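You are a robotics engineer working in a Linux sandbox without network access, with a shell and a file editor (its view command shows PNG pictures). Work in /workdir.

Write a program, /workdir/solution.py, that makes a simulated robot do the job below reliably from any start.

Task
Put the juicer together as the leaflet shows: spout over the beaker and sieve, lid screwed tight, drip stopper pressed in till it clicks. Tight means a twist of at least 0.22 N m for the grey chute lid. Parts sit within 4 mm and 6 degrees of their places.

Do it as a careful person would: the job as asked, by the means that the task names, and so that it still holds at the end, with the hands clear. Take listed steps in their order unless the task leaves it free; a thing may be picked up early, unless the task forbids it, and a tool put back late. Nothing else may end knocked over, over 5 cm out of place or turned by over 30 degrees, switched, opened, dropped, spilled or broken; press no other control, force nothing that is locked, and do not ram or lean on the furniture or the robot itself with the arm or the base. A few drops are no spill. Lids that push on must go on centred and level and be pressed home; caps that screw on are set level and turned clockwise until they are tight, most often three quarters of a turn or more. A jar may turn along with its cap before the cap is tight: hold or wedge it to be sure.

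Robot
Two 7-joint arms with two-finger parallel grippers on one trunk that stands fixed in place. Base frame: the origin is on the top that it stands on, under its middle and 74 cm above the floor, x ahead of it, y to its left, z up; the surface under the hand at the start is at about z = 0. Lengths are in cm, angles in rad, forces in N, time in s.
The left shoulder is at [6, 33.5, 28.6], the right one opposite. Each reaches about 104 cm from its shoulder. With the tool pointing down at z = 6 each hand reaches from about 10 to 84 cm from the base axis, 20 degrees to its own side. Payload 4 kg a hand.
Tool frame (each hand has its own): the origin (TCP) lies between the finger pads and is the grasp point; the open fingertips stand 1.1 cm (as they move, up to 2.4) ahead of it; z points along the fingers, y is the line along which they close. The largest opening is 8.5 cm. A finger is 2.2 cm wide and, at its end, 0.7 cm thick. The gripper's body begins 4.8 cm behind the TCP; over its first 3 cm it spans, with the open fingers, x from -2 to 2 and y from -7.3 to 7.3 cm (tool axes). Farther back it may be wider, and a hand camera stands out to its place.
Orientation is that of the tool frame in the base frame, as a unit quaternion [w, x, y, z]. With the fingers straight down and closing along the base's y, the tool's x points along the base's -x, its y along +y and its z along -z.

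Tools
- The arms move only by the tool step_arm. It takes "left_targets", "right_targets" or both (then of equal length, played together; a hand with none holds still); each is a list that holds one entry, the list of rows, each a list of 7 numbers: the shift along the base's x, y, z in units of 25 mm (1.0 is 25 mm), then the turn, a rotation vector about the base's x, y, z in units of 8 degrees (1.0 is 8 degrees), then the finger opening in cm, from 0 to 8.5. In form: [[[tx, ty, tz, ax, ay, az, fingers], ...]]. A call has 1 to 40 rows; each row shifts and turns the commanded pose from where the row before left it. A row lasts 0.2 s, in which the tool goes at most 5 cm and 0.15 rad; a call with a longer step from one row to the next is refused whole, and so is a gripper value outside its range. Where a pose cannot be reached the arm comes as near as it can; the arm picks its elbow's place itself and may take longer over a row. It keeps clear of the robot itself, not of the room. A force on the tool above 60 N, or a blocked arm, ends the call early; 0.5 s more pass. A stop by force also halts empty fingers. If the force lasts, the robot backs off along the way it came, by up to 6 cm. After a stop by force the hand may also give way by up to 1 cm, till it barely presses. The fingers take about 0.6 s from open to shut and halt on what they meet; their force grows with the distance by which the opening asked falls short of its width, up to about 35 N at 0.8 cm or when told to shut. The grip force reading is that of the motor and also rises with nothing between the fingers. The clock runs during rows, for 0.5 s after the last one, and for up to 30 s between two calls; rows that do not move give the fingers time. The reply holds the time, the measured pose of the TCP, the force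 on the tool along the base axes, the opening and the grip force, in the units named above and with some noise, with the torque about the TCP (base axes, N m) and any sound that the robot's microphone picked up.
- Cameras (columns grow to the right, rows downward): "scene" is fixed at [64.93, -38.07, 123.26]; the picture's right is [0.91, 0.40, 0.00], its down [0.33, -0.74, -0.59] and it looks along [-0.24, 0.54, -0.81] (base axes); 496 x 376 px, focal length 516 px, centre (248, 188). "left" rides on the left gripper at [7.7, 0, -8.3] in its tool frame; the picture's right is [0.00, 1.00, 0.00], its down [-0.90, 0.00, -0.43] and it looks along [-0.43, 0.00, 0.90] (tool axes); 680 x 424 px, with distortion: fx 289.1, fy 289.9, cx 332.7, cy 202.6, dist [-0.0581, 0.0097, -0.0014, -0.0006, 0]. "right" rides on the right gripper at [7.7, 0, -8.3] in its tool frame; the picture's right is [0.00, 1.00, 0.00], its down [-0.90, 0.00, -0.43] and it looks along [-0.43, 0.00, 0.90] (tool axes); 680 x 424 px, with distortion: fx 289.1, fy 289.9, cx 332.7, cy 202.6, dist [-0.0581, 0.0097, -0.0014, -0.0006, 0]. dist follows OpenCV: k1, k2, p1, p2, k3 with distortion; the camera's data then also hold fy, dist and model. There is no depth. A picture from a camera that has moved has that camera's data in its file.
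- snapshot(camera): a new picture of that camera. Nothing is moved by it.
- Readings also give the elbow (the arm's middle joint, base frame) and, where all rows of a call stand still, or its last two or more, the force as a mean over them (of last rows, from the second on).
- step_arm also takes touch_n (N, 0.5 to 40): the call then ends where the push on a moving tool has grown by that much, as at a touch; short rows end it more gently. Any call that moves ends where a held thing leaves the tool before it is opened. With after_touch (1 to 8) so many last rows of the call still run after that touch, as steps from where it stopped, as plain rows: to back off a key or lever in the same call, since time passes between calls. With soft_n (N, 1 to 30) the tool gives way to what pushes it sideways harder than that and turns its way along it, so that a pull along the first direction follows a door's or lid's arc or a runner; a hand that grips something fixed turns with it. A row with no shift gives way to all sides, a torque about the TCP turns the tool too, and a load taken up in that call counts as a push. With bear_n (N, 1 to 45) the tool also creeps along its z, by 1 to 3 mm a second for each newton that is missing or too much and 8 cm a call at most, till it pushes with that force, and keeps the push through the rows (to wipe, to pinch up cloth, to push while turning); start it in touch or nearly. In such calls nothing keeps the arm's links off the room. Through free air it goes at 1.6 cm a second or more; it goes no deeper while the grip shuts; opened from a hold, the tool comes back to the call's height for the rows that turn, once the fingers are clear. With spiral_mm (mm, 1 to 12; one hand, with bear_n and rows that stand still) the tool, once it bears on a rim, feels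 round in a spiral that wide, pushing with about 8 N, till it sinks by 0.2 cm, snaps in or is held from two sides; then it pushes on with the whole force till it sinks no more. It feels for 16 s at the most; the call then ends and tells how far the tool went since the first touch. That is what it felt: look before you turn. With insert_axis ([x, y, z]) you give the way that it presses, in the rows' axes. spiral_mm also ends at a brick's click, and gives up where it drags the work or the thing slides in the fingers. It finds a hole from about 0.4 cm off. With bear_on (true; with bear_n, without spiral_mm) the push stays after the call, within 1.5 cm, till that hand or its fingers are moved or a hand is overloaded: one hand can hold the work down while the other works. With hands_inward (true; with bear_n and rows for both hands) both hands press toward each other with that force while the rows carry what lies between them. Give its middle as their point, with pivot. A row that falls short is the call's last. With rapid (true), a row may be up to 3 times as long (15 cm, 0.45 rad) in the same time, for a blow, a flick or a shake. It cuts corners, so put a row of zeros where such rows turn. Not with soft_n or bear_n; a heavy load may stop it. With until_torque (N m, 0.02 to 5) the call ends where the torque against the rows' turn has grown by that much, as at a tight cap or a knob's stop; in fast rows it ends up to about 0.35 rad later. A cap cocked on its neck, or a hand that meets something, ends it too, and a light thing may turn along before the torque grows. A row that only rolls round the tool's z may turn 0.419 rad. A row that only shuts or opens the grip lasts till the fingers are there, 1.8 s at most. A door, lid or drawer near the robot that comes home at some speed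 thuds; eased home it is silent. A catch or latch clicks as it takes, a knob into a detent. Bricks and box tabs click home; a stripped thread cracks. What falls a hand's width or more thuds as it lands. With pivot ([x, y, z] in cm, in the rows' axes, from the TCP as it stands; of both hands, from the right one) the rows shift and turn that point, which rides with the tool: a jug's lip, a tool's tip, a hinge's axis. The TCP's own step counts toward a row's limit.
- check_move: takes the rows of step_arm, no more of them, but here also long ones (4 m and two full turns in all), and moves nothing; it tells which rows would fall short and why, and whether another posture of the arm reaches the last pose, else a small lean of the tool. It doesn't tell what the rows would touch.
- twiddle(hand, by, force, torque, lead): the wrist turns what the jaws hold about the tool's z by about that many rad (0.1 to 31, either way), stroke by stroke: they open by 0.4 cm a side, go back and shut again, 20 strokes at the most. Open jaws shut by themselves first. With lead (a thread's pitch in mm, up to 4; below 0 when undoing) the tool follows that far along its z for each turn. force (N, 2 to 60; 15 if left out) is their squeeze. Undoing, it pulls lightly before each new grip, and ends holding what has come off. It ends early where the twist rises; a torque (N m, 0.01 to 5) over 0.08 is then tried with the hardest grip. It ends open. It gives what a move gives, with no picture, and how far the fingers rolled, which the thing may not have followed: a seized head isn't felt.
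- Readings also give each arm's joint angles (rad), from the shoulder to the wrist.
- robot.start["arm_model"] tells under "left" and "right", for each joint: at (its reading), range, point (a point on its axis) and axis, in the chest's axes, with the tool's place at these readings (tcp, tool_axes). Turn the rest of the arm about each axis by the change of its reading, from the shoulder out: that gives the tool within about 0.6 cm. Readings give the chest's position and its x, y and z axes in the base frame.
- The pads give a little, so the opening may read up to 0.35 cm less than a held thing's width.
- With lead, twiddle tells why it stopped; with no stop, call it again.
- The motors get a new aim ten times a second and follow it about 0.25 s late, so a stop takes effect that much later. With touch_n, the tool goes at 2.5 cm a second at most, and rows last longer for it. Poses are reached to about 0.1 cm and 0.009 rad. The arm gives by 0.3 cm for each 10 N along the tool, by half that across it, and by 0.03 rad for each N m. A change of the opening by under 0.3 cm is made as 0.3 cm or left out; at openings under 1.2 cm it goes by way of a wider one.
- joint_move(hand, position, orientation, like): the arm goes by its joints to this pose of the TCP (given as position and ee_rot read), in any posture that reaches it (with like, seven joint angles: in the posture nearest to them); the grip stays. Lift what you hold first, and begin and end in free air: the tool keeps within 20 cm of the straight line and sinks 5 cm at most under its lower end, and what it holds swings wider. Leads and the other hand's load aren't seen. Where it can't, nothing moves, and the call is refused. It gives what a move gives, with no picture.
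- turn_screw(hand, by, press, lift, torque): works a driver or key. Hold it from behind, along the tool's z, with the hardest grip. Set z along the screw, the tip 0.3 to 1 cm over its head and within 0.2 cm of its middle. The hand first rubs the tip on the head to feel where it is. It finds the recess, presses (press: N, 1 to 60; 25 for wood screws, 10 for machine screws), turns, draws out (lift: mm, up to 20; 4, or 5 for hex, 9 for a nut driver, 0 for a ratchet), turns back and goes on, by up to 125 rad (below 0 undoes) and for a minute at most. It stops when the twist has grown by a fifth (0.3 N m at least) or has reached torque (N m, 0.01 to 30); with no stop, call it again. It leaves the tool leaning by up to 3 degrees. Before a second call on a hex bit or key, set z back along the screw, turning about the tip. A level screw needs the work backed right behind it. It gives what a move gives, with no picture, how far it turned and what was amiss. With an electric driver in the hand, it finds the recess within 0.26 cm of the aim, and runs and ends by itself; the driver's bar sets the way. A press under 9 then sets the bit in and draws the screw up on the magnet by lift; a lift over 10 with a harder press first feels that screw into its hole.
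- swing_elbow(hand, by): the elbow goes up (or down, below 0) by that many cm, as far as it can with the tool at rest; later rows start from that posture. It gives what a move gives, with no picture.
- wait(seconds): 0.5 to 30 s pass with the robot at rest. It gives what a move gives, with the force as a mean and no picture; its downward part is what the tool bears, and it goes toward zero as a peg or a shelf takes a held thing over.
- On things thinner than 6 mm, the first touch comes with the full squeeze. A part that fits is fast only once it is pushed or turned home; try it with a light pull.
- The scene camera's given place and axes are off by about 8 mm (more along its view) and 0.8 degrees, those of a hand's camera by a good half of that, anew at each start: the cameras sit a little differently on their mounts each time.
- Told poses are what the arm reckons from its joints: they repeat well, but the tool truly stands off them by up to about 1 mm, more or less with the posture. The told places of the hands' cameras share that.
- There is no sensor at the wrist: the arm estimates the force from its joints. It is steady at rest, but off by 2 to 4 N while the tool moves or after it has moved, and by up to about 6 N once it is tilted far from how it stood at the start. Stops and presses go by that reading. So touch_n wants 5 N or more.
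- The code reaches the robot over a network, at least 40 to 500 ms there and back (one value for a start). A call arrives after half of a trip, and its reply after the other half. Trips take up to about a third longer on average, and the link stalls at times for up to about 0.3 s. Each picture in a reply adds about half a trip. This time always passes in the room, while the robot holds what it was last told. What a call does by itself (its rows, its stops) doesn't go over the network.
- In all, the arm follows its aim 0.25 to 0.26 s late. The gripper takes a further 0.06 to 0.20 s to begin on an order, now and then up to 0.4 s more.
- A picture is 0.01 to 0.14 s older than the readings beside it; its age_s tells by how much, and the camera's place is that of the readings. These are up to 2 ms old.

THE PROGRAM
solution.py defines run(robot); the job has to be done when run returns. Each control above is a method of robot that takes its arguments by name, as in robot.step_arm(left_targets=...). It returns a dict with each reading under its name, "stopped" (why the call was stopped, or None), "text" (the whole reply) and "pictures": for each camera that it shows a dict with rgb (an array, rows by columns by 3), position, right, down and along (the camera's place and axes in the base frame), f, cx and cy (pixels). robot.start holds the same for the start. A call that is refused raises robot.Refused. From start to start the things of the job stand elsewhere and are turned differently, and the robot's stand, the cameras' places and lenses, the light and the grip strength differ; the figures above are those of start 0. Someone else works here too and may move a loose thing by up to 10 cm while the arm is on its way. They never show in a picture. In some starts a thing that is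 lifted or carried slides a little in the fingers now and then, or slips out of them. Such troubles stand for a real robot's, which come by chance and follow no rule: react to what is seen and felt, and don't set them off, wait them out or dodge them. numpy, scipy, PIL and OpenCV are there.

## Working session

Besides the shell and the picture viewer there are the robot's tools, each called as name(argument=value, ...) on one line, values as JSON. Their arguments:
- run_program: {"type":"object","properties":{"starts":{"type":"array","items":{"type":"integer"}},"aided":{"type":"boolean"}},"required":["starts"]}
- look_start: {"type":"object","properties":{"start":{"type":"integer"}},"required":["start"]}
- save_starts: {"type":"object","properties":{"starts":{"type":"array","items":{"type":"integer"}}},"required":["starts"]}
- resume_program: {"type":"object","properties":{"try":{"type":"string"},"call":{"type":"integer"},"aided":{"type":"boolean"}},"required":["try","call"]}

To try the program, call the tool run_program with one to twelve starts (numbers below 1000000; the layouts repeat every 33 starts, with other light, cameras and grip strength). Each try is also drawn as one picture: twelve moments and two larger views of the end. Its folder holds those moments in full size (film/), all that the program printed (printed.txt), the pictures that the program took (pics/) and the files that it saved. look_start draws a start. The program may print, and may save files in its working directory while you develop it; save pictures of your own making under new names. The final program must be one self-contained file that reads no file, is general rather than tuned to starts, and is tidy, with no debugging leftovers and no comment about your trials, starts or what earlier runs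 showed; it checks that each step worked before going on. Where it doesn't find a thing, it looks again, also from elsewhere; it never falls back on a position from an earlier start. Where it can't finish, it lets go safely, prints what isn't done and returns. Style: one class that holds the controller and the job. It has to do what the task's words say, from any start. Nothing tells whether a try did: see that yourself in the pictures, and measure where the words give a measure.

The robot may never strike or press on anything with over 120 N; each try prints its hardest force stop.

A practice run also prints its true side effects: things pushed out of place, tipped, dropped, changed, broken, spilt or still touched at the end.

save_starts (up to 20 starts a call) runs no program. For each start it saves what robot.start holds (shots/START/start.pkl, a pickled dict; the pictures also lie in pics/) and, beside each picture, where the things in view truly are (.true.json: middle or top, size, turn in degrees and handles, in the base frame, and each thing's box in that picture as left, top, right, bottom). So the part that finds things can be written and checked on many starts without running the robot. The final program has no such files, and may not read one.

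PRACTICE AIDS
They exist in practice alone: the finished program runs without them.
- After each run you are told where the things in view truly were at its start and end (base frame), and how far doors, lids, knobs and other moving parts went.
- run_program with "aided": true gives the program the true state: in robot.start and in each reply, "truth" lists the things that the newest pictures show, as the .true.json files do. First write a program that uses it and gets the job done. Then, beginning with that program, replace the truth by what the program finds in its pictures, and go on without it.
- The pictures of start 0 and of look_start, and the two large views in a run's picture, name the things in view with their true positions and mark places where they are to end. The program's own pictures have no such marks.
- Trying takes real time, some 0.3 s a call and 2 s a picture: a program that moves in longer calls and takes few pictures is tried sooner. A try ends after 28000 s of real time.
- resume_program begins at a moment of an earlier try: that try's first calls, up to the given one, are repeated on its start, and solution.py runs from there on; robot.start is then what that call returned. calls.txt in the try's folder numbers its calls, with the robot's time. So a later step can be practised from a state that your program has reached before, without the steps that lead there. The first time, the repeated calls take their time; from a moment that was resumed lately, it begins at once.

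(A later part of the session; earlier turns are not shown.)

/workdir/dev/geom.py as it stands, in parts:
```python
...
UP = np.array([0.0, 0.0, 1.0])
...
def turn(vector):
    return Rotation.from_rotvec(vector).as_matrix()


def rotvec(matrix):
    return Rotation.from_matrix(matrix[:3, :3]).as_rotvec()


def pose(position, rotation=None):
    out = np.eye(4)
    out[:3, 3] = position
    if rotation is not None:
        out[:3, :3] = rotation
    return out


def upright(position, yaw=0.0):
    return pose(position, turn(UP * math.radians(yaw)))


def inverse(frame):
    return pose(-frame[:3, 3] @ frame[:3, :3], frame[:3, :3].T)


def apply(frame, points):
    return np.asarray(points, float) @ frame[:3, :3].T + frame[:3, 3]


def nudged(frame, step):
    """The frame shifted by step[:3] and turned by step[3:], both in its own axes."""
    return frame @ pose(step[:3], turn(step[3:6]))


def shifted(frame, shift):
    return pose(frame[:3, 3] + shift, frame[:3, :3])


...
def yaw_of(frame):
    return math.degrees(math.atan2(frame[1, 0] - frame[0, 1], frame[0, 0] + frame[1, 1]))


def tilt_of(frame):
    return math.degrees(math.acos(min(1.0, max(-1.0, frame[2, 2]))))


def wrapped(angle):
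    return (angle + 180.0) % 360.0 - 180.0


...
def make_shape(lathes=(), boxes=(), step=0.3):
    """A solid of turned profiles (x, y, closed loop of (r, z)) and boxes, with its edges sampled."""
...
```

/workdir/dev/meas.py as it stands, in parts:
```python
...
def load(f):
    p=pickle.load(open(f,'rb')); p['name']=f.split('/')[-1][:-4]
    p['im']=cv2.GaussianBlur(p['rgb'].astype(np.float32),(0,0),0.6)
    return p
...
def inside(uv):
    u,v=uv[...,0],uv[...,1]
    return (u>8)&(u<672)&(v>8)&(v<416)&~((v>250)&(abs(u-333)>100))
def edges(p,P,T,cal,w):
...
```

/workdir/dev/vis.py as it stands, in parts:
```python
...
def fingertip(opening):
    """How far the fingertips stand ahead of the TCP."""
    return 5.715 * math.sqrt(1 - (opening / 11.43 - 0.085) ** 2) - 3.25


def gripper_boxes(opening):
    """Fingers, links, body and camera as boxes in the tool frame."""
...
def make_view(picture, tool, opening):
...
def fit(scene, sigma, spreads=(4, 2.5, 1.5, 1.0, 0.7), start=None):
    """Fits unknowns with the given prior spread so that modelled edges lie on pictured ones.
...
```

run_program(starts=[21])

```text
start 21: the program ran to its end; ended at 52 s after 38 calls; force stops 0; side effects: none; picture: runs/007_start21/film.png
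truly, at the start (base frame, cm): orange beaker middle [41.0, 17.5, 5.1], turned 90.0 degrees; black pulp cup middle [41.7, 51.7, 5.1], turned 90.0 degrees; white sieve middle [41.0, 26.5, 2.4], turned 90.0 degrees; grey juicing bowl middle [20.0, 6.6, 3.9], turned 90.0 degrees; red seal middle [41.0, 33.5, 1.6], turned 90.0 degrees; green wiper ring middle [33.0, 70.5, 3.9], turned 90.0 degrees; strainer basket middle [32.5, 0.5, 4.4], turned 90.0 degrees; brown auger middle [32.5, 10.5, 3.8], turned 90.0 degrees; cream hopper middle [33.9, 58.3, 3.0], turned 90.0 degrees; black pusher middle [21.5, 69.5, 5.3], turned 90.0 degrees; yellow pulp gate middle [41.0, 45.3, 2.7], turned 90.0 degrees; grey chute lid middle [20.7, 57.8, 4.9], turned 90.0 degrees; orange drip stopper middle [41.0, 39.5, 2.4], turned 90.0 degrees; juicer base middle [23.5, 35.0, 8.2], turned 90.0 degrees; juicer board middle [29.5, 35.0, 1.1], turned 90.0 degrees; juicer leaflet middle [0.9, 64.2, 13.3], turned 89.0 degrees
truly, at the end (base frame, cm): orange beaker middle [41.0, 17.5, 5.1], turned 90.0 degrees; black pulp cup middle [41.7, 51.7, 5.1], turned 90.0 degrees; white sieve middle [41.0, 26.5, 2.4], turned 90.0 degrees; grey juicing bowl middle [20.0, 6.6, 3.9], turned 90.0 degrees; red seal middle [41.0, 33.5, 1.6], turned 90.0 degrees; green wiper ring middle [33.0, 70.5, 3.9], turned 90.0 degrees; strainer basket middle [32.5, 0.5, 4.4], turned 90.0 degrees; brown auger middle [32.5, 10.5, 3.8], turned 90.0 degrees; cream hopper middle [33.9, 58.3, 3.0], turned 90.0 degrees; black pusher middle [21.5, 69.5, 5.3], turned 90.0 degrees; yellow pulp gate middle [41.0, 45.3, 2.7], turned 90.0 degrees; grey chute lid middle [20.7, 57.8, 4.9], turned 90.0 degrees; orange drip stopper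 middle [41.0, 39.5, 2.4], turned 90.0 degrees; juicer board middle [29.5, 35.0, 1.1], turned 90.0 degrees; juicer base middle [23.5, 35.0, 8.2], turned 90.0 degrees
much as was asked; the commanded pose now lies on the row's line, as far along as the tool got"]
wait 29.1 err [-0.02 -0.01  0.  ] pos [23.47, 34.94, 17.9] rot [-0.11 -0.03 -0.  ] F [0.7, -2.5, 0.8] M [0.27, 0.03, -0.02] g 0.0 32.9 None []
up 30.0 err [-0.12  0.06 -0.03] pos [23.37, 35.01, 18.87] rot [-0.11 -0.03 -0.  ] F [1.5, -1.6, -0.1] M [0.29, 0.3, -0.22] g 0.0 33.0 None []
bear 31.6 err [0. 0. 0.] pos [23.43, 35.01, 17.89] rot [0. 0. 0.] F [-2.4, -0.9, 9.7] M [0.04, -0.02, 0.01] g 0.0 32.5 None []
wait 32.6 err [0.01 0.   0.  ] pos [23.44, 35.01, 17.89] rot [0. 0. 0.] F [-2.4, -0.9, 9.7] M [0.03, -0.03, 0.01] g 0.0 32.9 None []
up 34.0 err [-0.04 -0.02 -0.32] pos [23.39, 34.99, 19.57] rot [0. 0. 0.] F [0.2, -1.2, 0.3] M [0.14, -0.04, -0.14] g 0.0 32.5 None []
above 36.5 err [-0.04 -0.06 -0.41] pos [40.96, 17.44, 19.59] rot [-0.16  0.32 -0.  ] F [0.6, -1.9, -0.2] M [0.18, 0.15, -0.07] g 7.51 0.1 None []
down 38.6 err [-0.06 -0.05 -0.4 ] pos [40.94, 17.45, 8.9] rot [-0.32  0.16  0.08] F [-0.5, -1.2, 2.5] M [0.22, -0.16, 0.06] g 7.51 0.0 None []
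grip 40.3 err [-0.04 -0.02 -0.36] pos [40.96, 17.48, 8.94] rot [-0.32  0.16  0.08] F [-0.5, -1.2, 1.9] M [0.18, -0.15, 0.03] g 5.76 40.6 None []
wait 41.3 err [-0.04 -0.02 -0.36] pos [40.96, 17.48, 8.94] rot [-0.32  0.16  0.08] F [-0.5, -1.2, 1.9] M [0.17, -0.15, 0.02] g 5.76 41.1 None []
lift 42.7 err [-0.06 -0.03 -0.36] pos [40.94, 17.47, 13.64] rot [-0.32  0.16  0.08] F [0.2, -2.2, -1.4] M [0.24, 0.04, -0.18] g 5.76 41.0 None []
wait 43.7 err [-0.06 -0.02 -0.4 ] pos [40.94, 17.48, 13.6] rot [-0.32  0.16  0.08] F [0.1, -2.2, -1.4] M [0.24, 0.02, -0.18] g 5.76 41.0 None []
set 48.1 err [0. 0. 0.] pos [40.92, 17.46, 8.94] rot [0. 0. 0.] F [0.0, -2.3, 1.1] M [0.21, 0.02, 0.02] g 5.76 40.9 stopped in row 17 (left hand): the force on the tool changed by as much as was asked; the commanded pose now lies on the row's line, as far along as the tool got ["stopped in row 17 (left hand): the force on the tool changed by as much as was asked; the commanded pose now lies on the row's line, as far along as the tool got"]
wait 49.1 err [ 0.03 -0.01  0.  ] pos [40.95, 17.45, 8.94] rot [0. 0. 0.] F [-0.1, -2.4, 1.1] M [0.21, 0.02, 0.01] g 5.76 41.1 None []
open 50.1 err [0.02 0.   0.  ] pos [40.94, 17.46, 8.94] rot [0. 0. 0.] F [0.3, -2.4, 0.8] M [0.19, -0.02, 0.02] g 6.99 0.1 None []
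up 51.6 err [ 0.03 -0.02  0.05] pos [41.03, 17.48, 20.05] rot [-0.08 -0.08  0.  ] F [-1.2, -0.8, 0.0] M [0.01, -0.23, -0.06] g 6.99 0.1 None []
```

```bash
cd /workdir && cat runs/007_start21/printed.txt | cut -c1-900
```

```text
go 7.1 err [-0.07 -0.06 -0.04] pos [23.43, 34.94, 29.96] rot [ 0.25 -0.05  0.27] F [-1.1, -2.1, 0.3] M [0.33, -0.06, -0.02] g 8.52 0.1 None []
wait 8.1 err [-0.08 -0.05 -0.06] pos [23.42, 34.95, 29.94] rot [ 0.14 -0.08  0.38] F [-1.1, -2.1, 0.3] M [0.33, -0.06, -0.03] g 8.52 0.0 None []
wait 9.2 err [-0.08 -0.05 -0.06] pos [23.42, 34.95, 29.94] rot [ 0.14 -0.08  0.38] F [-1.0, -2.1, 0.3] M [0.34, -0.05, -0.02] g 8.52 0.1 None []
{'stopped': None, 'text': 'left hand would fall short: row 4 (row 4: joint 4 at its end (1 is at the shoulder); short by 3.1 cm and 0.0 rad; another posture of the arm reaches the last pose)', 'left hand would fall short': 'row 4 (row 4: joint 4 at its end (1 is at the shoulder); short by 3.1 cm and 0.0 rad; another posture of the arm reaches the last pose)', 'pictures': {}}
{'stopped': None, 'text': 'every row is in reach', 'every row is in reach': '', 'pictures': {}}
go 11.0 err [-0.07 -0.06 -0.03] pos [23.43, 34.94, 18.97] rot [0.11 0.03 0.38] F [0.7, -1.1, 1.1] M [0.05, 0.11, 0.06] g 8.52 0.0 None []
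wait 12.1 err [-0.08 -0.06 -0.01] pos [23.42, 34.94, 18.99] rot [ 0.14 -0.08  0.38] F [0.7, -0.9, 1.4] M [0.05, 0.12, 0.06] g 8.52 0.1 None []
[0.05, 0, 0] 12.8 err [-0.13 -0.06 -0.01] pos [23.42, 34.94, 18.99] rot [ 0.14 -0.08  0.38] F [0.7, -0.9, 1.5] M [0.04, 0.12, 0.06] g 8.52 0.0 None []
[0.05, 0, 0] 13.6 err [-0.11  0.    0.  ] pos [23.49, 35.0, 19.0] rot [ 0.14 -0.08  0.38] F [1.1, -0.9, 0.8] M [0.02, 0.23, 0.14] g 8.52 0.0 None []
[-0.05, 0, 0] 14.3 err [-0.13 -0.07  0.  ] pos [23.42, 34.93, 19.0] rot [ 0.14 -0.08  0.38] F [1.0, -1.0, 0.4] M [0.06, 0.26, 0.17] g 8.52 0.1 None []
[0, 0.05, 0] 15.1 err [-0.07 -0.06 -0.01] pos [23.48, 34.99, 18.99] rot [ 0.14 -0.08  0.38] F [0.3, -1.1, 0.0] M [-0.02, 0.01, 0.08] g 8.52 0.1 None []
[0, -0.1, 0] 15.9 err [-0.13 -0.01 -0.01] pos [23.42, 34.94, 18.99] rot [ 0.14 -0.08  0.38] F [-0.5, -1.8, -0.1] M [0.1, -0.09, 0.02] g 8.52 0.0 None []
[0.2, 0, 0] 16.6 err [-0.09 -0.03 -0.02] pos [23.66, 34.92, 18.98] rot [ 0.14 -0.08  0.38] F [0.1, -1.9, 1.1] M [0.14, -0.03, 0.03] g 8.52 0.0 None []
[0, 0, -0.5] 17.4 err [-0.08 -0.02 -0.08] pos [23.67, 34.93, 18.42] rot [0.22 0.06 0.38] F [0.9, -2.3, 1.4] M [0.19, 0.07, 0.07] g 8.52 0.0 None []
wait 18.4 err [-0.06 -0.02 -0.05] pos [23.69, 34.93, 18.45] rot [ 0.14 -0.08  0.38] F [0.9, -2.3, 1.4] M [0.17, 0.06, 0.07] g 8.52 0.0 None []
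shut 20.0 err [-0.1  -0.07 -0.05] pos [23.4, 34.93, 18.95] rot [ 0.06 -0.22  0.02] F [0.4, -1.5, 1.1] M [0.18, 0.04, -0.09] g 0.0 32.7 None []
touch 23.3 err [0. 0. 0.] pos [23.47, 34.93, 17.88] rot [0. 0. 0.] F [0.6, -1.8, 1.3] M [0.29, 0.02, 0.08] g 0.0 32.6 stopped in row 14 (left hand): the force on the tool changed by as much as was asked; the commanded pose now lies on the row's line, as far along as the tool got ["stopped in row 14 (left hand): the force on the tool changed by as much as was asked; the commanded pose now lies on the row's line, as far along as the tool got"]
wait 24.4 err [0.01 0.   0.  ] pos [23.48, 34.93, 17.88] rot [0. 0. 0.] F [0.7, -1.8, 1.0] M [0.3, 0.0, 0.08] g 0.0 32.2 None []
up 25.4 err [-0.08  0.04  0.  ] pos [23.39, 34.97, 18.88] rot [0. 0. 0.] F [-0.8, -2.3, -0.8] M [0.27, -0.21, -0.1] g 0.0 32.8 None []
wait 26.4 err [-0.08  0.04 -0.03] pos [23.39, 34.97, 18.85] rot [0. 0. 0.] F [-0.8, -2.3, -0.8] M [0.26, -0.2, -0.1] g 0.0 33.0 None []
touch 28.0 err [0. 0. 0.] pos [23.49, 34.95, 17.9] rot [0. 0. 0.] F [1.1, -2.5, 1.1] M [0.26, 0.04, -0.02] g 0.0 32.4 stopped in row 5 (left hand): the force on the tool changed by as much as was asked; the commanded pose now lies on the row's line, as far along as the tool got ["stopped in row 5 (left hand): the force on the tool changed by as much as was asked; the commanded pose now lies on the row's line, as far along as the tool got"]
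wait 29.1 err [-0.02 -0.01  0.  ] pos [23.47, 34.94, 17.9] rot [-0.11 -0.03 -0.  ] F [0.7, -2.5, 0.8] M [0.27, 0.03, -0.02] g 0.0 32.9 None []
up 30.0 err [-0.12  0.06 -0.03] pos [23.37, 35.01, 18.87] rot [-0.11 -0.03 -0.  ] F [1.5, -1.6, -0.1] M [0.29, 0.3, -0.22] g 0.0 33.0 None []
bear 31.6 err [0. 0. 0.] pos [23.43, 35.01, 17.89] rot [0. 0. 0.] F [-2.4, -0.9, 9.7] M [0.04, -0.02, 0.01] g 0.0 32.5 None []
wait 32.6 err [0.01 0.   0.  ] pos [23.44, 35.01, 17.89] rot [0. 0. 0.] F [-2.4, -0.9, 9.7] M [0.03, -0.03, 0.01] g 0.0 32.9 None []
up 34.0 err [-0.04 -0.02 -0.32] pos [23.39, 34.99, 19.57] rot [0. 0. 0.] F [0.2, -1.2, 0.3] M [0.14, -0.04, -0.14] g 0.0 32.5 None []
above 36.5 err [-0.04 -0.06 -0.41] pos [40.96, 17.44, 19.59] rot [-0.16  0.32 -0.  ] F [0.6, -1.9, -0.2] M [0.18, 0.15, -0.07] g 7.51 0.1 None []
down 38.6 err [-0.06 -0.05 -0.4 ] pos [40.94, 17.45, 8.9] rot [-0.32  0.16  0.08] F [-0.5, -1.2, 2.5] M [0.22, -0.16, 0.06] g 7.51 0.0 None []
grip 40.3 err [-0.04 -0.02 -0.36] pos [40.96, 17.48, 8.94] rot [-0.32  0.16  0.08] F [-0.5, -1.2, 1.9] M [0.18, -0.15, 0.03] g 5.76 40.6 None []
wait 41.3 err [-0.04 -0.02 -0.36] pos [40.96, 17.48, 8.94] rot [-0.32  0.16  0.08] F [-0.5, -1.2, 1.9] M [0.17, -0.15, 0.02] g 5.76 41.1 None []
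lift 42.7 err [-0.06 -0.03 -0.36] pos [40.94, 17.47, 13.64] rot [-0.32  0.16  0.08] F [0.2, -2.2, -1.4] M [0.24, 0.04, -0.18] g 5.76 41.0 None []
wait 43.7 err [-0.06 -0.02 -0.4 ] pos [40.94, 17.48, 13.6] rot [-0.32  0.16  0.08] F [0.1, -2.2, -1.4] M [0.24, 0.02, -0.18] g 5.76 41.0 None []
set 48.1 err [0. 0. 0.] pos [40.92, 17.46, 8.94] rot [0. 0. 0.] F [0.0, -2.3, 1.1] M [0.21, 0.02, 0.02] g 5.76 40.9 stopped in row 17 (left hand): the force on the tool changed by as much as was asked; the commanded pose now lies on the row's line, as far along as the tool got ["stopped in row 17 (left hand): the force on the tool changed by as much as was asked; the commanded pose now lies on the row's line, as far along as the tool got"]
wait 49.1 err [ 0.03 -0.01  0.  ] pos [40.95, 17.45, 8.94] rot [0. 0. 0.] F [-0.1, -2.4, 1.1] M [0.21, 0.02, 0.01] g 5.76 41.1 None []
open 50.1 err [0.02 0.   0.  ] pos [40.94, 17.46, 8.94] rot [0. 0. 0.] F [0.3, -2.4, 0.8] M [0.19, -0.02, 0.02] g 6.99 0.1 None []
up 51.6 err [ 0.03 -0.02  0.05] pos [41.03, 17.48, 20.05] rot [-0.08 -0.08  0.  ] F [-1.2, -0.8, 0.0] M [0.01, -0.23, -0.06] g 6.99 0.1 None []
```

```bash
cd /workdir && cat > dev/parts.py <<'EOF'


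# ---------------------------------------------------------------- the juicer

def ring(inner, outer, low, high):
    return [(inner, low), (outer, low), (outer, high), (inner, high)]


def turned(*loops, step=0.3):
    return make_shape([(0, 0, loop) for loop in loops], step=step)


TUMBLER = turned([(0, 0), (2.58, 0), (2.9, 8.4), (2.69, 8.4), (2.42, 0.4), (0, 0.4)])

# Each shape has its origin in the middle of its foot; the spout and the beaker's ring lie toward -y.
SHAPES = {
    "base": make_shape(
        [(0, 0, [(0, 0), (6, 0), (6, 1.5), (5.65, 9.4), (5.5, 9.8), (5.1, 10), (0.5, 10), (0.5, 14.47),
                 (0.38, 14.6), (0, 14.6)]),
         (0, -10, ring(2.74, 3.14, 0.5, 1.02)), (0, 10, ring(2.74, 3.14, 0.5, 1.02))],
        [(-3.6, 3.6, 3.12, 3.6, 10, 10.62), (-3.6, 3.6, -3.6, -3.12, 10, 10.62),
         (3.12, 3.6, -3.6, 3.6, 10, 10.62), (-3.6, -3.12, -3.6, 3.6, 10, 10.62)]),
    "beaker": TUMBLER,
    "cup": TUMBLER,
    "sieve": turned([(0, 0), (2.05, 0), (2.35, 1.75), (2.95, 1.75), (2.95, 2.9), (2.65, 2.9), (2.65, 2.08),
                     (2.12, 2.08), (1.85, 0.1), (0, 0.1)]),
    "bowl": make_shape(
        [(0, 0, [(0.555, 0.8), (5.4, 0.8), (5.4, 6), (5.13, 6), (4.99, 5.84), (5, 1.17), (1.1, 1.17), (1.1, 2.2),
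                 (0.555, 2.2)]),
         (0, -8.6, ring(0.42, 0.845, 2.4, 3.34))],
        [(-0.97, 0.97, -9.65, -5.2, 1.3, 2.36), (-1.68, 1.68, 5.1, 8.0, 1.3, 3.33),
         (-1.68, 1.68, 8.6, 9.05, 1.3, 3.33), (1.22, 1.68, 8.0, 8.6, 1.3, 3.33), (-1.68, -1.22, 8.0, 8.6, 1.3, 3.33),
         (1.4, 1.68, 9.05, 10, 1.3, 2.9), (-1.68, -1.4, 9.05, 10, 1.3, 2.9)]),
    "gate": make_shape(boxes=[(-1.285, 1.285, -0.57, 0.57, 2.05, 3.55), (-1.13, 1.13, -0.21, 0.21, 0, 2.05)],
                       step=0.2),
    "stopper": turned([(0, 0), (0.38, 0), (0.38, 0.9), (0.85, 0.9), (0.85, 2.15), (0.78, 2.33), (0.6, 2.4), (0, 2.4)],
                      step=0.15),
    "seal": turned([(1.17, 0), (1.8, 0), (1.8, 1.28), (1.26, 1.28), (1.15, 1.15)], step=0.2),
    "wiper": turned(ring(4.42, 4.88, 4.8, 6), ring(4.42, 4.88, 0, 0.5)),
    "basket": turned([(1.9, 0), (3.25, 0), (4.05, 5), (4.23, 5), (4.24, 7), (3.82, 7), (3.82, 5), (3.03, 0.4),
                      (1.9, 0.3)]),
    "auger": turned([(0, 0), (2, 0), (2.2, 1.2), (2.1, 2.6), (1.2, 3.78), (0.8, 3.78), (0.8, 5.62), (0.76, 5.75),
                     (0.65, 5.8), (0, 5.8)], step=0.2),
    "lid": turned([(5.55, 0), (5.85, 0), (5.85, 3.6), (2.3, 3.6), (2.3, 8), (1.88, 8), (1.88, 3.3), (5.55, 3.3)]),
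    "hopper": turned([(2.45, 0), (2.7, 0), (2.7, 1.5), (4.3, 3.1), (4.3, 4.2), (4.05, 4.2), (4.05, 3.3), (2.42, 1.52),
                      (1.87, 1.5), (1.87, 1.25), (2.45, 1.25)]),
    "pusher": turned([(0, 0), (1.72, 0), (1.72, 4.6), (2.25, 4.6), (2.25, 5), (1.4, 5), (1.4, 8.45), (1.3, 8.7),
                      (1.05, 8.8), (0, 8.8)], step=0.25),
}


def part(host, seat, entry, width, tip, wall=0.0, spins=24, leans=(0, 10, -10, 20, -20)):
    """A step of the leaflet.

    host, seat: what the part goes on and where; entry: how far above the seat it first meets the host;
    width, tip: the gripped width and the fingertips' height on the part; wall: the radius of a pinched wall;
    spins: in how many turns about its axis it is the same; leans: the tool's allowed leans in degrees.
    """
    return Record(host=host, seat=seat, entry=entry, width=width, tip=tip, wall=wall, spins=spins, leans=leans)


LEAFLET = {
    "cup": part("base", (0, 10, 0.5), 0.55, 5.8, 6.9),
    "beaker": part("base", (0, -10, 0.5), 0.55, 5.8, 6.9),
    "sieve": part("beaker", (0, 0, 6.65), 1.75, 5.9, 1.6),
    "bowl": part("base", (0, 0, 10), 4.6, 0.52, 3.9, wall=5.14, spins=1, leans=(0,)),
    "gate": part("bowl", (0, 8.3, 1.5), 1.85, 1.2, 2.2, spins=2, leans=(0, 10, -10)),
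    "stopper": part("bowl", (0, -8.6, 2.45), 0.9, 1.7, 1.1, leans=(0,)),
    "seal": part("bowl", (0, 0, 1.17), 3.45, 3.6, 0.45, leans=(0,)),
    "wiper": part("bowl", (0, 0, 1.17), 4.85, 0.6, 5.0, wall=4.58, leans=(0,)),
    "basket": part("bowl", (0, 0, 1.17), 6.0, 0.59, 6.1, wall=3.955, leans=(0,)),
    "auger": part("bowl", (0, 0, 2.45), 2.2, 1.6, 4.1, leans=(0,)),
    "lid": part("bowl", (0, 0, 4.9), 3.3, 4.6, 5.9, leans=(0,)),
    "hopper": part("lid", (0, 0, 6.75), 1.25, 0.4, 3.3, wall=4.1, leans=(0,)),
    "pusher": part("hopper", (0, 0, -3.1), 4.6, 2.8, 6.9, leans=(0,)),
}
EOF
cat > dev/job0.py <<'EOF'


DOWN = np.diag([-1.0, 1.0, -1.0])
SHOULDER = np.array([6.0, 33.5, 28.6])
WRIST = 31.0


def tool_axes(yaw, lean=0.0):
    return turn(UP * math.radians(yaw)) @ turn([0, math.radians(lean), 0]) @ DOWN


def heading(tool):
    """The wrist's roll in degrees, counted from the end of its range."""
    out = apply(tool, (0, 0, -WRIST)) - SHOULDER
    return (math.degrees(math.atan2(out[1], out[0])) - yaw_of(tool[:3, :3] @ DOWN) + 25) % 360 - 25


def box_gaps(points, boxes):
    """Each point's distance from the nearest box, below 0 inside."""
    beyond = np.maximum(boxes[..., 0] - points[:, None], points[:, None] - boxes[..., 1])
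    return (np.linalg.norm(np.maximum(beyond, 0), axis=2) + np.minimum(beyond.max(2), 0)).min(1)


class Job:
    def __init__(self, robot):
        self.robot = robot
        self.reading = robot.start
        self.jaws = {"left": 8.5, "right": 8.5}
        self.mount = np.zeros(6)
        self.where = {}
        self.held = None
        self.grip = None

    def tool(self, hand="left"):
        w, x, y, z = self.reading[hand + "_ee_rot"]
        return pose(self.reading[hand + "_position"], Rotation.from_quat([x, y, z, w]).as_matrix())

    def follow(self, path, hand="left", speed=4.0, jaws=None, rest=0, **options):
        if jaws is not None:
            self.jaws[hand] = jaws
        rows, last = [], self.tool(hand)
        for frame in path:
            shift, spin = frame[:3, 3] - last[:3, 3], rotvec(frame[:3, :3] @ last[:3, :3].T)
            count = max(1, math.ceil(np.linalg.norm(shift) / speed), math.ceil(np.linalg.norm(spin) / 0.145))
            rows += [np.r_[shift / 2.5, np.degrees(spin) / 8] / count] * count
            last = frame
        rows = [[*map(float, row), float(self.jaws[hand])] for row in rows + [np.zeros(6)] * rest]
        for first in range(0, len(rows), 40):
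            self.reading = self.robot.step_arm(**{hand + "_targets": [rows[first:first + 40]]}, **options)
            if self.reading["stopped"]:
                return False
        return True

    def shift(self, by, hand="left", **options):
        return self.follow([shifted(self.tool(hand), by)], hand, **options)

    def set_jaws(self, opening, hand="left"):
        self.follow([], hand, jaws=opening, rest=1)

    def points(self, name):
        return apply(self.where[name], SHAPES[name].edges[::2, 0])

    def travel(self, goal, jaws=None):
        start = self.tool()
        ends = np.array([start[:3, 3], goal[:3, 3]]) - SHOULDER
        radius, bearing = np.hypot(ends[:, 0], ends[:, 1]), np.arctan2(ends[:, 1], ends[:, 0])
        yaws = [yaw_of(frame[:3, :3] @ DOWN) for frame in (start, goal)]
        rough = math.degrees(bearing[1] - bearing[0]) - heading(goal) + heading(start)
        swing = rough + wrapped(yaws[1] - yaws[0] - rough)
        leans = [rotvec(tool_axes(yaw).T @ frame[:3, :3]) for yaw, frame in zip(yaws, (start, goal))]
        count = max(1, math.ceil(np.linalg.norm(ends[1] - ends[0]) / 6), math.ceil(abs(swing) / 16))
        hand = make_shape(boxes=gripper_boxes(self.jaws["left"]), step=3.0).edges[:, 0]
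        if self.held:
            hand = np.vstack([hand, apply(self.grip, SHAPES[self.held].edges[::8, 0])])
        others = np.vstack([self.points(n)[::3] for n in self.where if n != self.held] + [np.zeros((1, 3))])
        path, floors = [], []
        for s in np.linspace(0, 1, count + 1):
            r, b = np.interp(s, (0, 1), radius), np.interp(s, (0, 1), bearing)
            frame = pose(SHOULDER + (r * math.cos(b), r * math.sin(b), np.interp(s, (0, 1), ends[:, 2])),
                         tool_axes(yaws[0] + s * swing) @ turn(leans[0] + s * (leans[1] - leans[0])))
            body = apply(frame, hand)
            near = np.linalg.norm(body[:, None, :2] - others[None, :, :2], axis=2) < 4.5
            lack = np.where(near, others[None, :, 2] + 2.0 - body[:, None, 2], -np.inf).max()
            path.append(frame)
            floors.append(frame[2, 3] + max(0.0, lack))
        floors = np.array(floors)
        heights = np.minimum(np.maximum.accumulate(floors), np.maximum.accumulate(floors[::-1])[::-1])
        heights = np.maximum(heights, np.maximum(np.r_[heights[1:], 0], np.r_[0, heights[:-1]]))
        for frame, height in zip(path, heights):
            frame[2, 3] = height
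        return self.follow(path + [goal], jaws=jaws)

    def look(self, hand="left"):
        return make_view(self.robot.snapshot(camera=hand)["pictures"][hand], self.tool(hand),
                         min(8.5, self.reading[hand + "_opening"]))

    def camera(self, view):
        return nudged(view.told, self.mount)

    def blockers(self, *but):
        return [(SHAPES[n], f) for n, f in self.where.items() if n not in but]

    def viewpoint(self, target, distance, yaw, lean):
        axes = tool_axes(yaw, lean)
        return pose(np.asarray(target) - axes @ (np.array([7.64, 0, -8.3]) + distance * np.array([-0.43, 0, 0.903])), axes)

    def calibrate(self):
        base, views = self.where["base"], []
        middle = apply(base, (0, 0, 10))
        for distance, yaw, lean in ((24, -40, 18), (24, -110, -5), (22, -180, -22), (32, -180, -5), (25, -260, -5)):
            self.travel(self.viewpoint(middle, distance, yaw, lean))
            views.append(self.look())
        others = self.blockers("base")
        x, shares = fit(lambda x: [(v, nudged(v.told, x[:6]), SHAPES["base"], nudged(base, np.r_[x[6:9], 0, 0, x[9]]), others)
                                   for v in views], [0.4] * 3 + [0.01] * 3 + [1, 1, 1, 0.05], (8, 6, 4, 2.5, 1.5, 1, 0.7, 0.7))
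        self.mount, self.where["base"] = x[:6], nudged(base, np.r_[x[6:9], 0, 0, x[9]])
        print("mount", x[:6].round(4), "base", self.where["base"][:3, 3].round(3), yaw_of(self.where["base"]), shares.round(2))

    def refine(self, views, name, sigma, spreads=(4, 2.5, 1.5, 1.0, 0.7)):
        frame, others, middle = self.where[name], self.blockers(name), pose(SHAPES[name].middle * UP)
        place = lambda x: nudged(frame @ middle, x) @ inverse(middle)
        x, shares = fit(lambda x: [(v, self.camera(v), SHAPES[name], place(x), others) for v in views], sigma, spreads)
        self.where[name] = place(x)
        print("   fit", name, x[:3].round(3), np.degrees(x[3:]).round(2), shares.round(2), "->", self.where[name][:3, 3].round(2))
        return shares.mean()

    def cost(self, tool, opening, others):
        out = apply(tool, (0, 0, -WRIST)) - SHOULDER
        reach = np.linalg.norm(out)
        total = ((heading(tool) - 160) / 110) ** 6 + ((heading(tool) - 170) / 150) ** 2
        total += math.exp(min(20, (25.8 - reach) * 2)) + math.exp(min(20, reach - 68))
        total += math.exp(min(20, 13 - np.linalg.norm((apply(tool, (8, 0, -9)) - SHOULDER)[:2])))
        boxes = np.reshape(gripper_boxes(opening) + [(4.5, 10.5, -2.5, 2.5, -12, -6)], (-1, 3, 2))
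        boxes[:, 2, 0] = -40
        back = inverse(tool)
        for points in others:
            local = apply(back, points)
            local = local[(np.abs(local[:, :2]) < 13).all(1) & (local[:, 2] < 5)]
            if len(local):
                total += 10 * math.exp(-box_gaps(local, boxes).min() / 0.3)
        return total

    def goal(self, name):
        step = LEAFLET[name]
        return self.where[step.host] @ pose(step.seat)

    def gap(self, name):
        return min(8.5, LEAFLET[name].width + 1.6)

    def grips(self, name):
        step = LEAFLET[name]
        for lean in step.leans:
            for side in (0, 180) if step.wall else (0,):
                for around in range(0, 360, 90) if step.spins == 1 else (0,):
                    pads = pose((0, step.wall, step.tip + 1.1), tool_axes(side, lean))
                    yield upright((0, 0, 0), around + 90 * (name == "gate")*0) @ pads @ pose((0, 0, 1.1 - fingertip(step.width))), lean

    def best_spin(self, name, frame, grip, opening, others):
        options = [frame @ upright((0, 0, 0), a) for a in np.arange(LEAFLET[name].spins) * 360 / LEAFLET[name].spins]
        costs = [self.cost(f @ grip, opening, others) for f in options]
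        return min(costs), options[int(np.argmin(costs))]

    def plan(self, name):
        others = [self.points(n) for n in self.where if n != name]
        plans = []
        for grip, lean in self.grips(name):
            take, start = self.best_spin(name, self.where[name], grip, self.gap(name), others)
            put, end = self.best_spin(name, self.goal(name), grip, LEAFLET[name].width + 0.8, others)
            plans.append((take + put + (lean / 20) ** 2 + lean / 100, start, end, grip, lean, take, put))
        cost, start, end, grip, lean, take, put = min(plans, key=lambda p: p[0])
        print(name, "plan", round(take, 2), round(put, 2), "lean", lean, "yaws", round(yaw_of((start @ grip)[:3, :3] @ DOWN)), round(yaw_of((end @ grip)[:3, :3] @ DOWN)))
        return start, inverse(self.goal(name)) @ end, grip

    def pick(self, name):
        step = LEAFLET[name]
        self.reseed(name)
        self.where[name], spin, grip = self.plan(name)
        self.travel(shifted(self.where[name] @ grip, UP * 11), jaws=self.gap(name))
        views = [self.look()]
        top = SHAPES[name].edges[:, 0, 2].max()
        self.follow([shifted(self.where[name] @ grip, UP * (top - step.tip + 1))], speed=2.5)
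        views.append(self.look())
        if self.reseed(name):
            self.shift(UP * 10)
            return self.pick(name)
        self.refine(views, name, [1, 1, 0.2, 1e-4, 1e-4, 0.1 if step.spins < 3 else 1e-4])
        self.follow([self.where[name] @ grip], speed=0.5, touch_n=8)
        self.set_jaws(0)
        self.refine([self.look()], name, [0.3, 0.3, 0.05, 0.01, 0.01, 0.05 if step.spins < 3 else 1e-4])
        self.held, self.grip = name, inverse(self.tool()) @ self.where[name]
        self.shift(UP * 3, speed=1)
        self.feel(name)
        return spin

    def feel(self, name):
        view = self.look()
        self.where[name] = self.tool() @ self.grip
        self.refine([view], name, [0.3, 0.3, 0.3, 0.05, 0.05, 0.05 if LEAFLET[name].spins < 3 else 1e-4])
        self.grip = inverse(self.tool()) @ self.where[name]
        return view

    def place(self, name, spin):
        step = LEAFLET[name]
        hover = lambda: shifted(self.goal(name) @ spin, UP * (step.entry + 0.5)) @ inverse(self.grip)
        self.travel(hover())
        for _ in range(4):
            view = self.feel(name)
            host = self.where[step.host]
            self.refine([view], step.host, [0.1, 0.1, 0.03, 0.001, 0.001, 0.01 if step.host == "bowl" else 0.001], (2.5, 1.5, 1, 0.7))
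            error = hover() @ self.grip @ inverse(self.where[name])
            off = (hover() @ self.grip)[:3, 3] - self.where[name][:3, 3]
            print("   off", off.round(3), np.degrees(rotvec(error)).round(2))
            target = hover()
            self.where[step.host] = host
            if np.linalg.norm(off[:2]) < 0.04 and np.linalg.norm(rotvec(error)[:2]) < 0.015:
                break
            self.follow([target], speed=0.5)
        self.shift(-UP * (step.entry + 0.9), speed=0.3, touch_n=7)
        short = (self.tool() @ self.grip)[2, 3] - self.goal(name)[2, 3]
        print("   short", round(short, 2))
        self.feel(name)
        self.finish(name, short)
        self.set_jaws(max(1.4, step.width + 0.7))
        self.held = None
        self.shift(UP * 7, speed=2)
        self.refine([self.look()], name, [0.3, 0.3, 0.3, 0.05, 0.05, 0.05 if LEAFLET[name].spins < 3 else 1e-4])
        error = inverse(self.goal(name)) @ self.where[name]
        print("   RESULT", name, error[:3, 3].round(2), round(tilt_of(error), 1), round(yaw_of(error), 1))

    def finish(self, name, short):
        pass
EOF
cat > dev/dbg.py <<'EOF'


import pickle, time
np.set_printoptions(precision=3, suppress=True, linewidth=200)
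TRUE = dict(beaker='orange beaker', cup='black pulp cup', sieve='white sieve', bowl='grey juicing bowl', seal='red seal', wiper='green wiper ring', basket='strainer basket', auger='brown auger', hopper='cream hopper', pusher='black pusher', gate='yellow pulp gate', lid='grey chute lid', stopper='orange drip stopper', base='juicer base')
class Spy:
    def __init__(s, r): s.r = r; s.start = r.start; s.Refused = r.Refused; s.n = 0; s.last = r.start; s.job = None; s.truth = {t['name']: t for t in r.start.get('truth') or []}
    def __getattr__(s, k):
        def call(**kw):
            s.n += 1
            o = getattr(s.r, k)(**kw)
            for t in o.get('truth') or []: s.truth[t['name']] = t
            if k == 'snapshot':
                cam = kw['camera']; p = dict(o['pictures'][cam]); j = s.job
                if cam != 'scene':
                    p['tool'] = j.tool(cam); p['opening'] = min(8.5, s.last[cam + '_opening'])
                p['truth'] = o.get('truth'); p['camera'] = cam
                p['state'] = {a: b for a, b in vars(j).items() if a not in ('robot', 'reading', 'views', 'spy')}
                p['rgb'] = cv2.imencode('.png', p['rgb'])[1]
                pickle.dump(p, open('v%03d.pkl' % s.n, 'wb'))
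                print('  [%d] snap %s' % (s.n, cam))
            elif 'time' in o:
                s.last = o; h = 'right' if 'right_targets' in kw or kw.get('hand') == 'right' else 'left'
                R = Rotation.from_quat(np.roll(o[h + '_ee_rot'], -1)).as_matrix() @ DOWN
                extra = [l for l in o['text'].split('\n') if not l.startswith(('time', 'left', 'right_', 'right joints', 'chest', 'stopped in'))]
                print('  [%d] %.0fs %s%s %s' % (s.n, o['time'], h[0], '' if k == 'step_arm' else k, {a: b for a, b in kw.items() if 'targets' not in a and a != 'hand'} or ''), o[h + '_position'], 'yaw %.1f tilt %.1f' % (yaw_of(R), tilt_of(R)), 'F', o[h + '_ft_force'], 'Mz', o[h + '_moment'][2], 'g', o[h + '_opening'], o[h + '_finger_force'], 'j4 %.2f j7 %.2f' % (o[h + '_joint angles'][3], o[h + '_joint angles'][6]), (o['stopped'] or '')[:90], extra or '')
            else:
                print('  [%d] %s %s' % (s.n, k, o['text']))
            return o
        return call
def true_pose(t, n):
    F = upright((t['centre'][0], t['centre'][1], t['foot_top_z'][0]), t['yaw'] - 90)
    return F @ pose((0, -0.1, 0)) if n == 'bowl' else F
EOF
cat > dev/e5.py <<'EOF'
def run(robot):
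    spy = Spy(robot); job = Job(spy); spy.job = job
    def reseed(n):
        F = true_pose(spy.truth[TRUE[n]], n); moved = n in job.where and np.linalg.norm(F[:3, 3] - job.where[n][:3, 3]) > 1
        if n not in job.where or moved: job.where[n] = F
        return moved
    job.reseed = reseed
    for n in SHAPES: reseed(n)
    job.follow([pose((35, -25, 35), DOWN)], 'right')
    job.calibrate()
    for n in list(LEAFLET)[:5]:
        job.place(n, job.pick(n))
EOF
cat dev/geom.py dev/vis.py dev/parts.py dev/job0.py dev/dbg.py dev/e5.py > solution.py
python3 - <<'EOF'
import time
exec(open('solution.py').read())
s=pickle.load(open('shots/0/start.pkl','rb'))
import json
class R: start=s
j=Job(R)
T={t['name']:t for t in json.load(open('shots/0/pics/000_scene.true.json'))['things']}
for n in SHAPES: j.where[n]=true_pose(T[TRUE[n]],n)
for n in LEAFLET:
    t=time.time(); j.plan(n); j.where[n]=j.goal(n); print(round(time.time()-t,2))
EOF
```

```text
cup plan 0.0 0.02 lean -10 yaws -135 -120
0.15
beaker plan 0.0 0.15 lean -10 yaws 165 120
0.14
sieve plan 0.07 2.23 lean -10 yaws -135 120
0.16
bowl plan 0.12 0.11 lean 0 yaws 180 180
0.01
gate plan 0.05 2.29 lean 0 yaws 180 180
0.01
stopper plan 0.05 2.13 lean 0 yaws -135 135
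0.03
seal plan 0.0 23.78 lean 0 yaws -165 180
0.05
wiper plan 0.0 5.67 lean 0 yaws -120 180
0.05
basket plan 0.0 7.3 lean 0 yaws 135 180
0.05
auger plan 0.0 0.47 lean 0 yaws 150 -165
0.03
lid plan 0.0 0.0 lean 0 yaws -105 -165
0.03
hopper plan 0.0 0.01 lean 0 yaws -135 180
0.04
pusher plan 0.0 0.84 lean 0 yaws -105 -150
0.02
```

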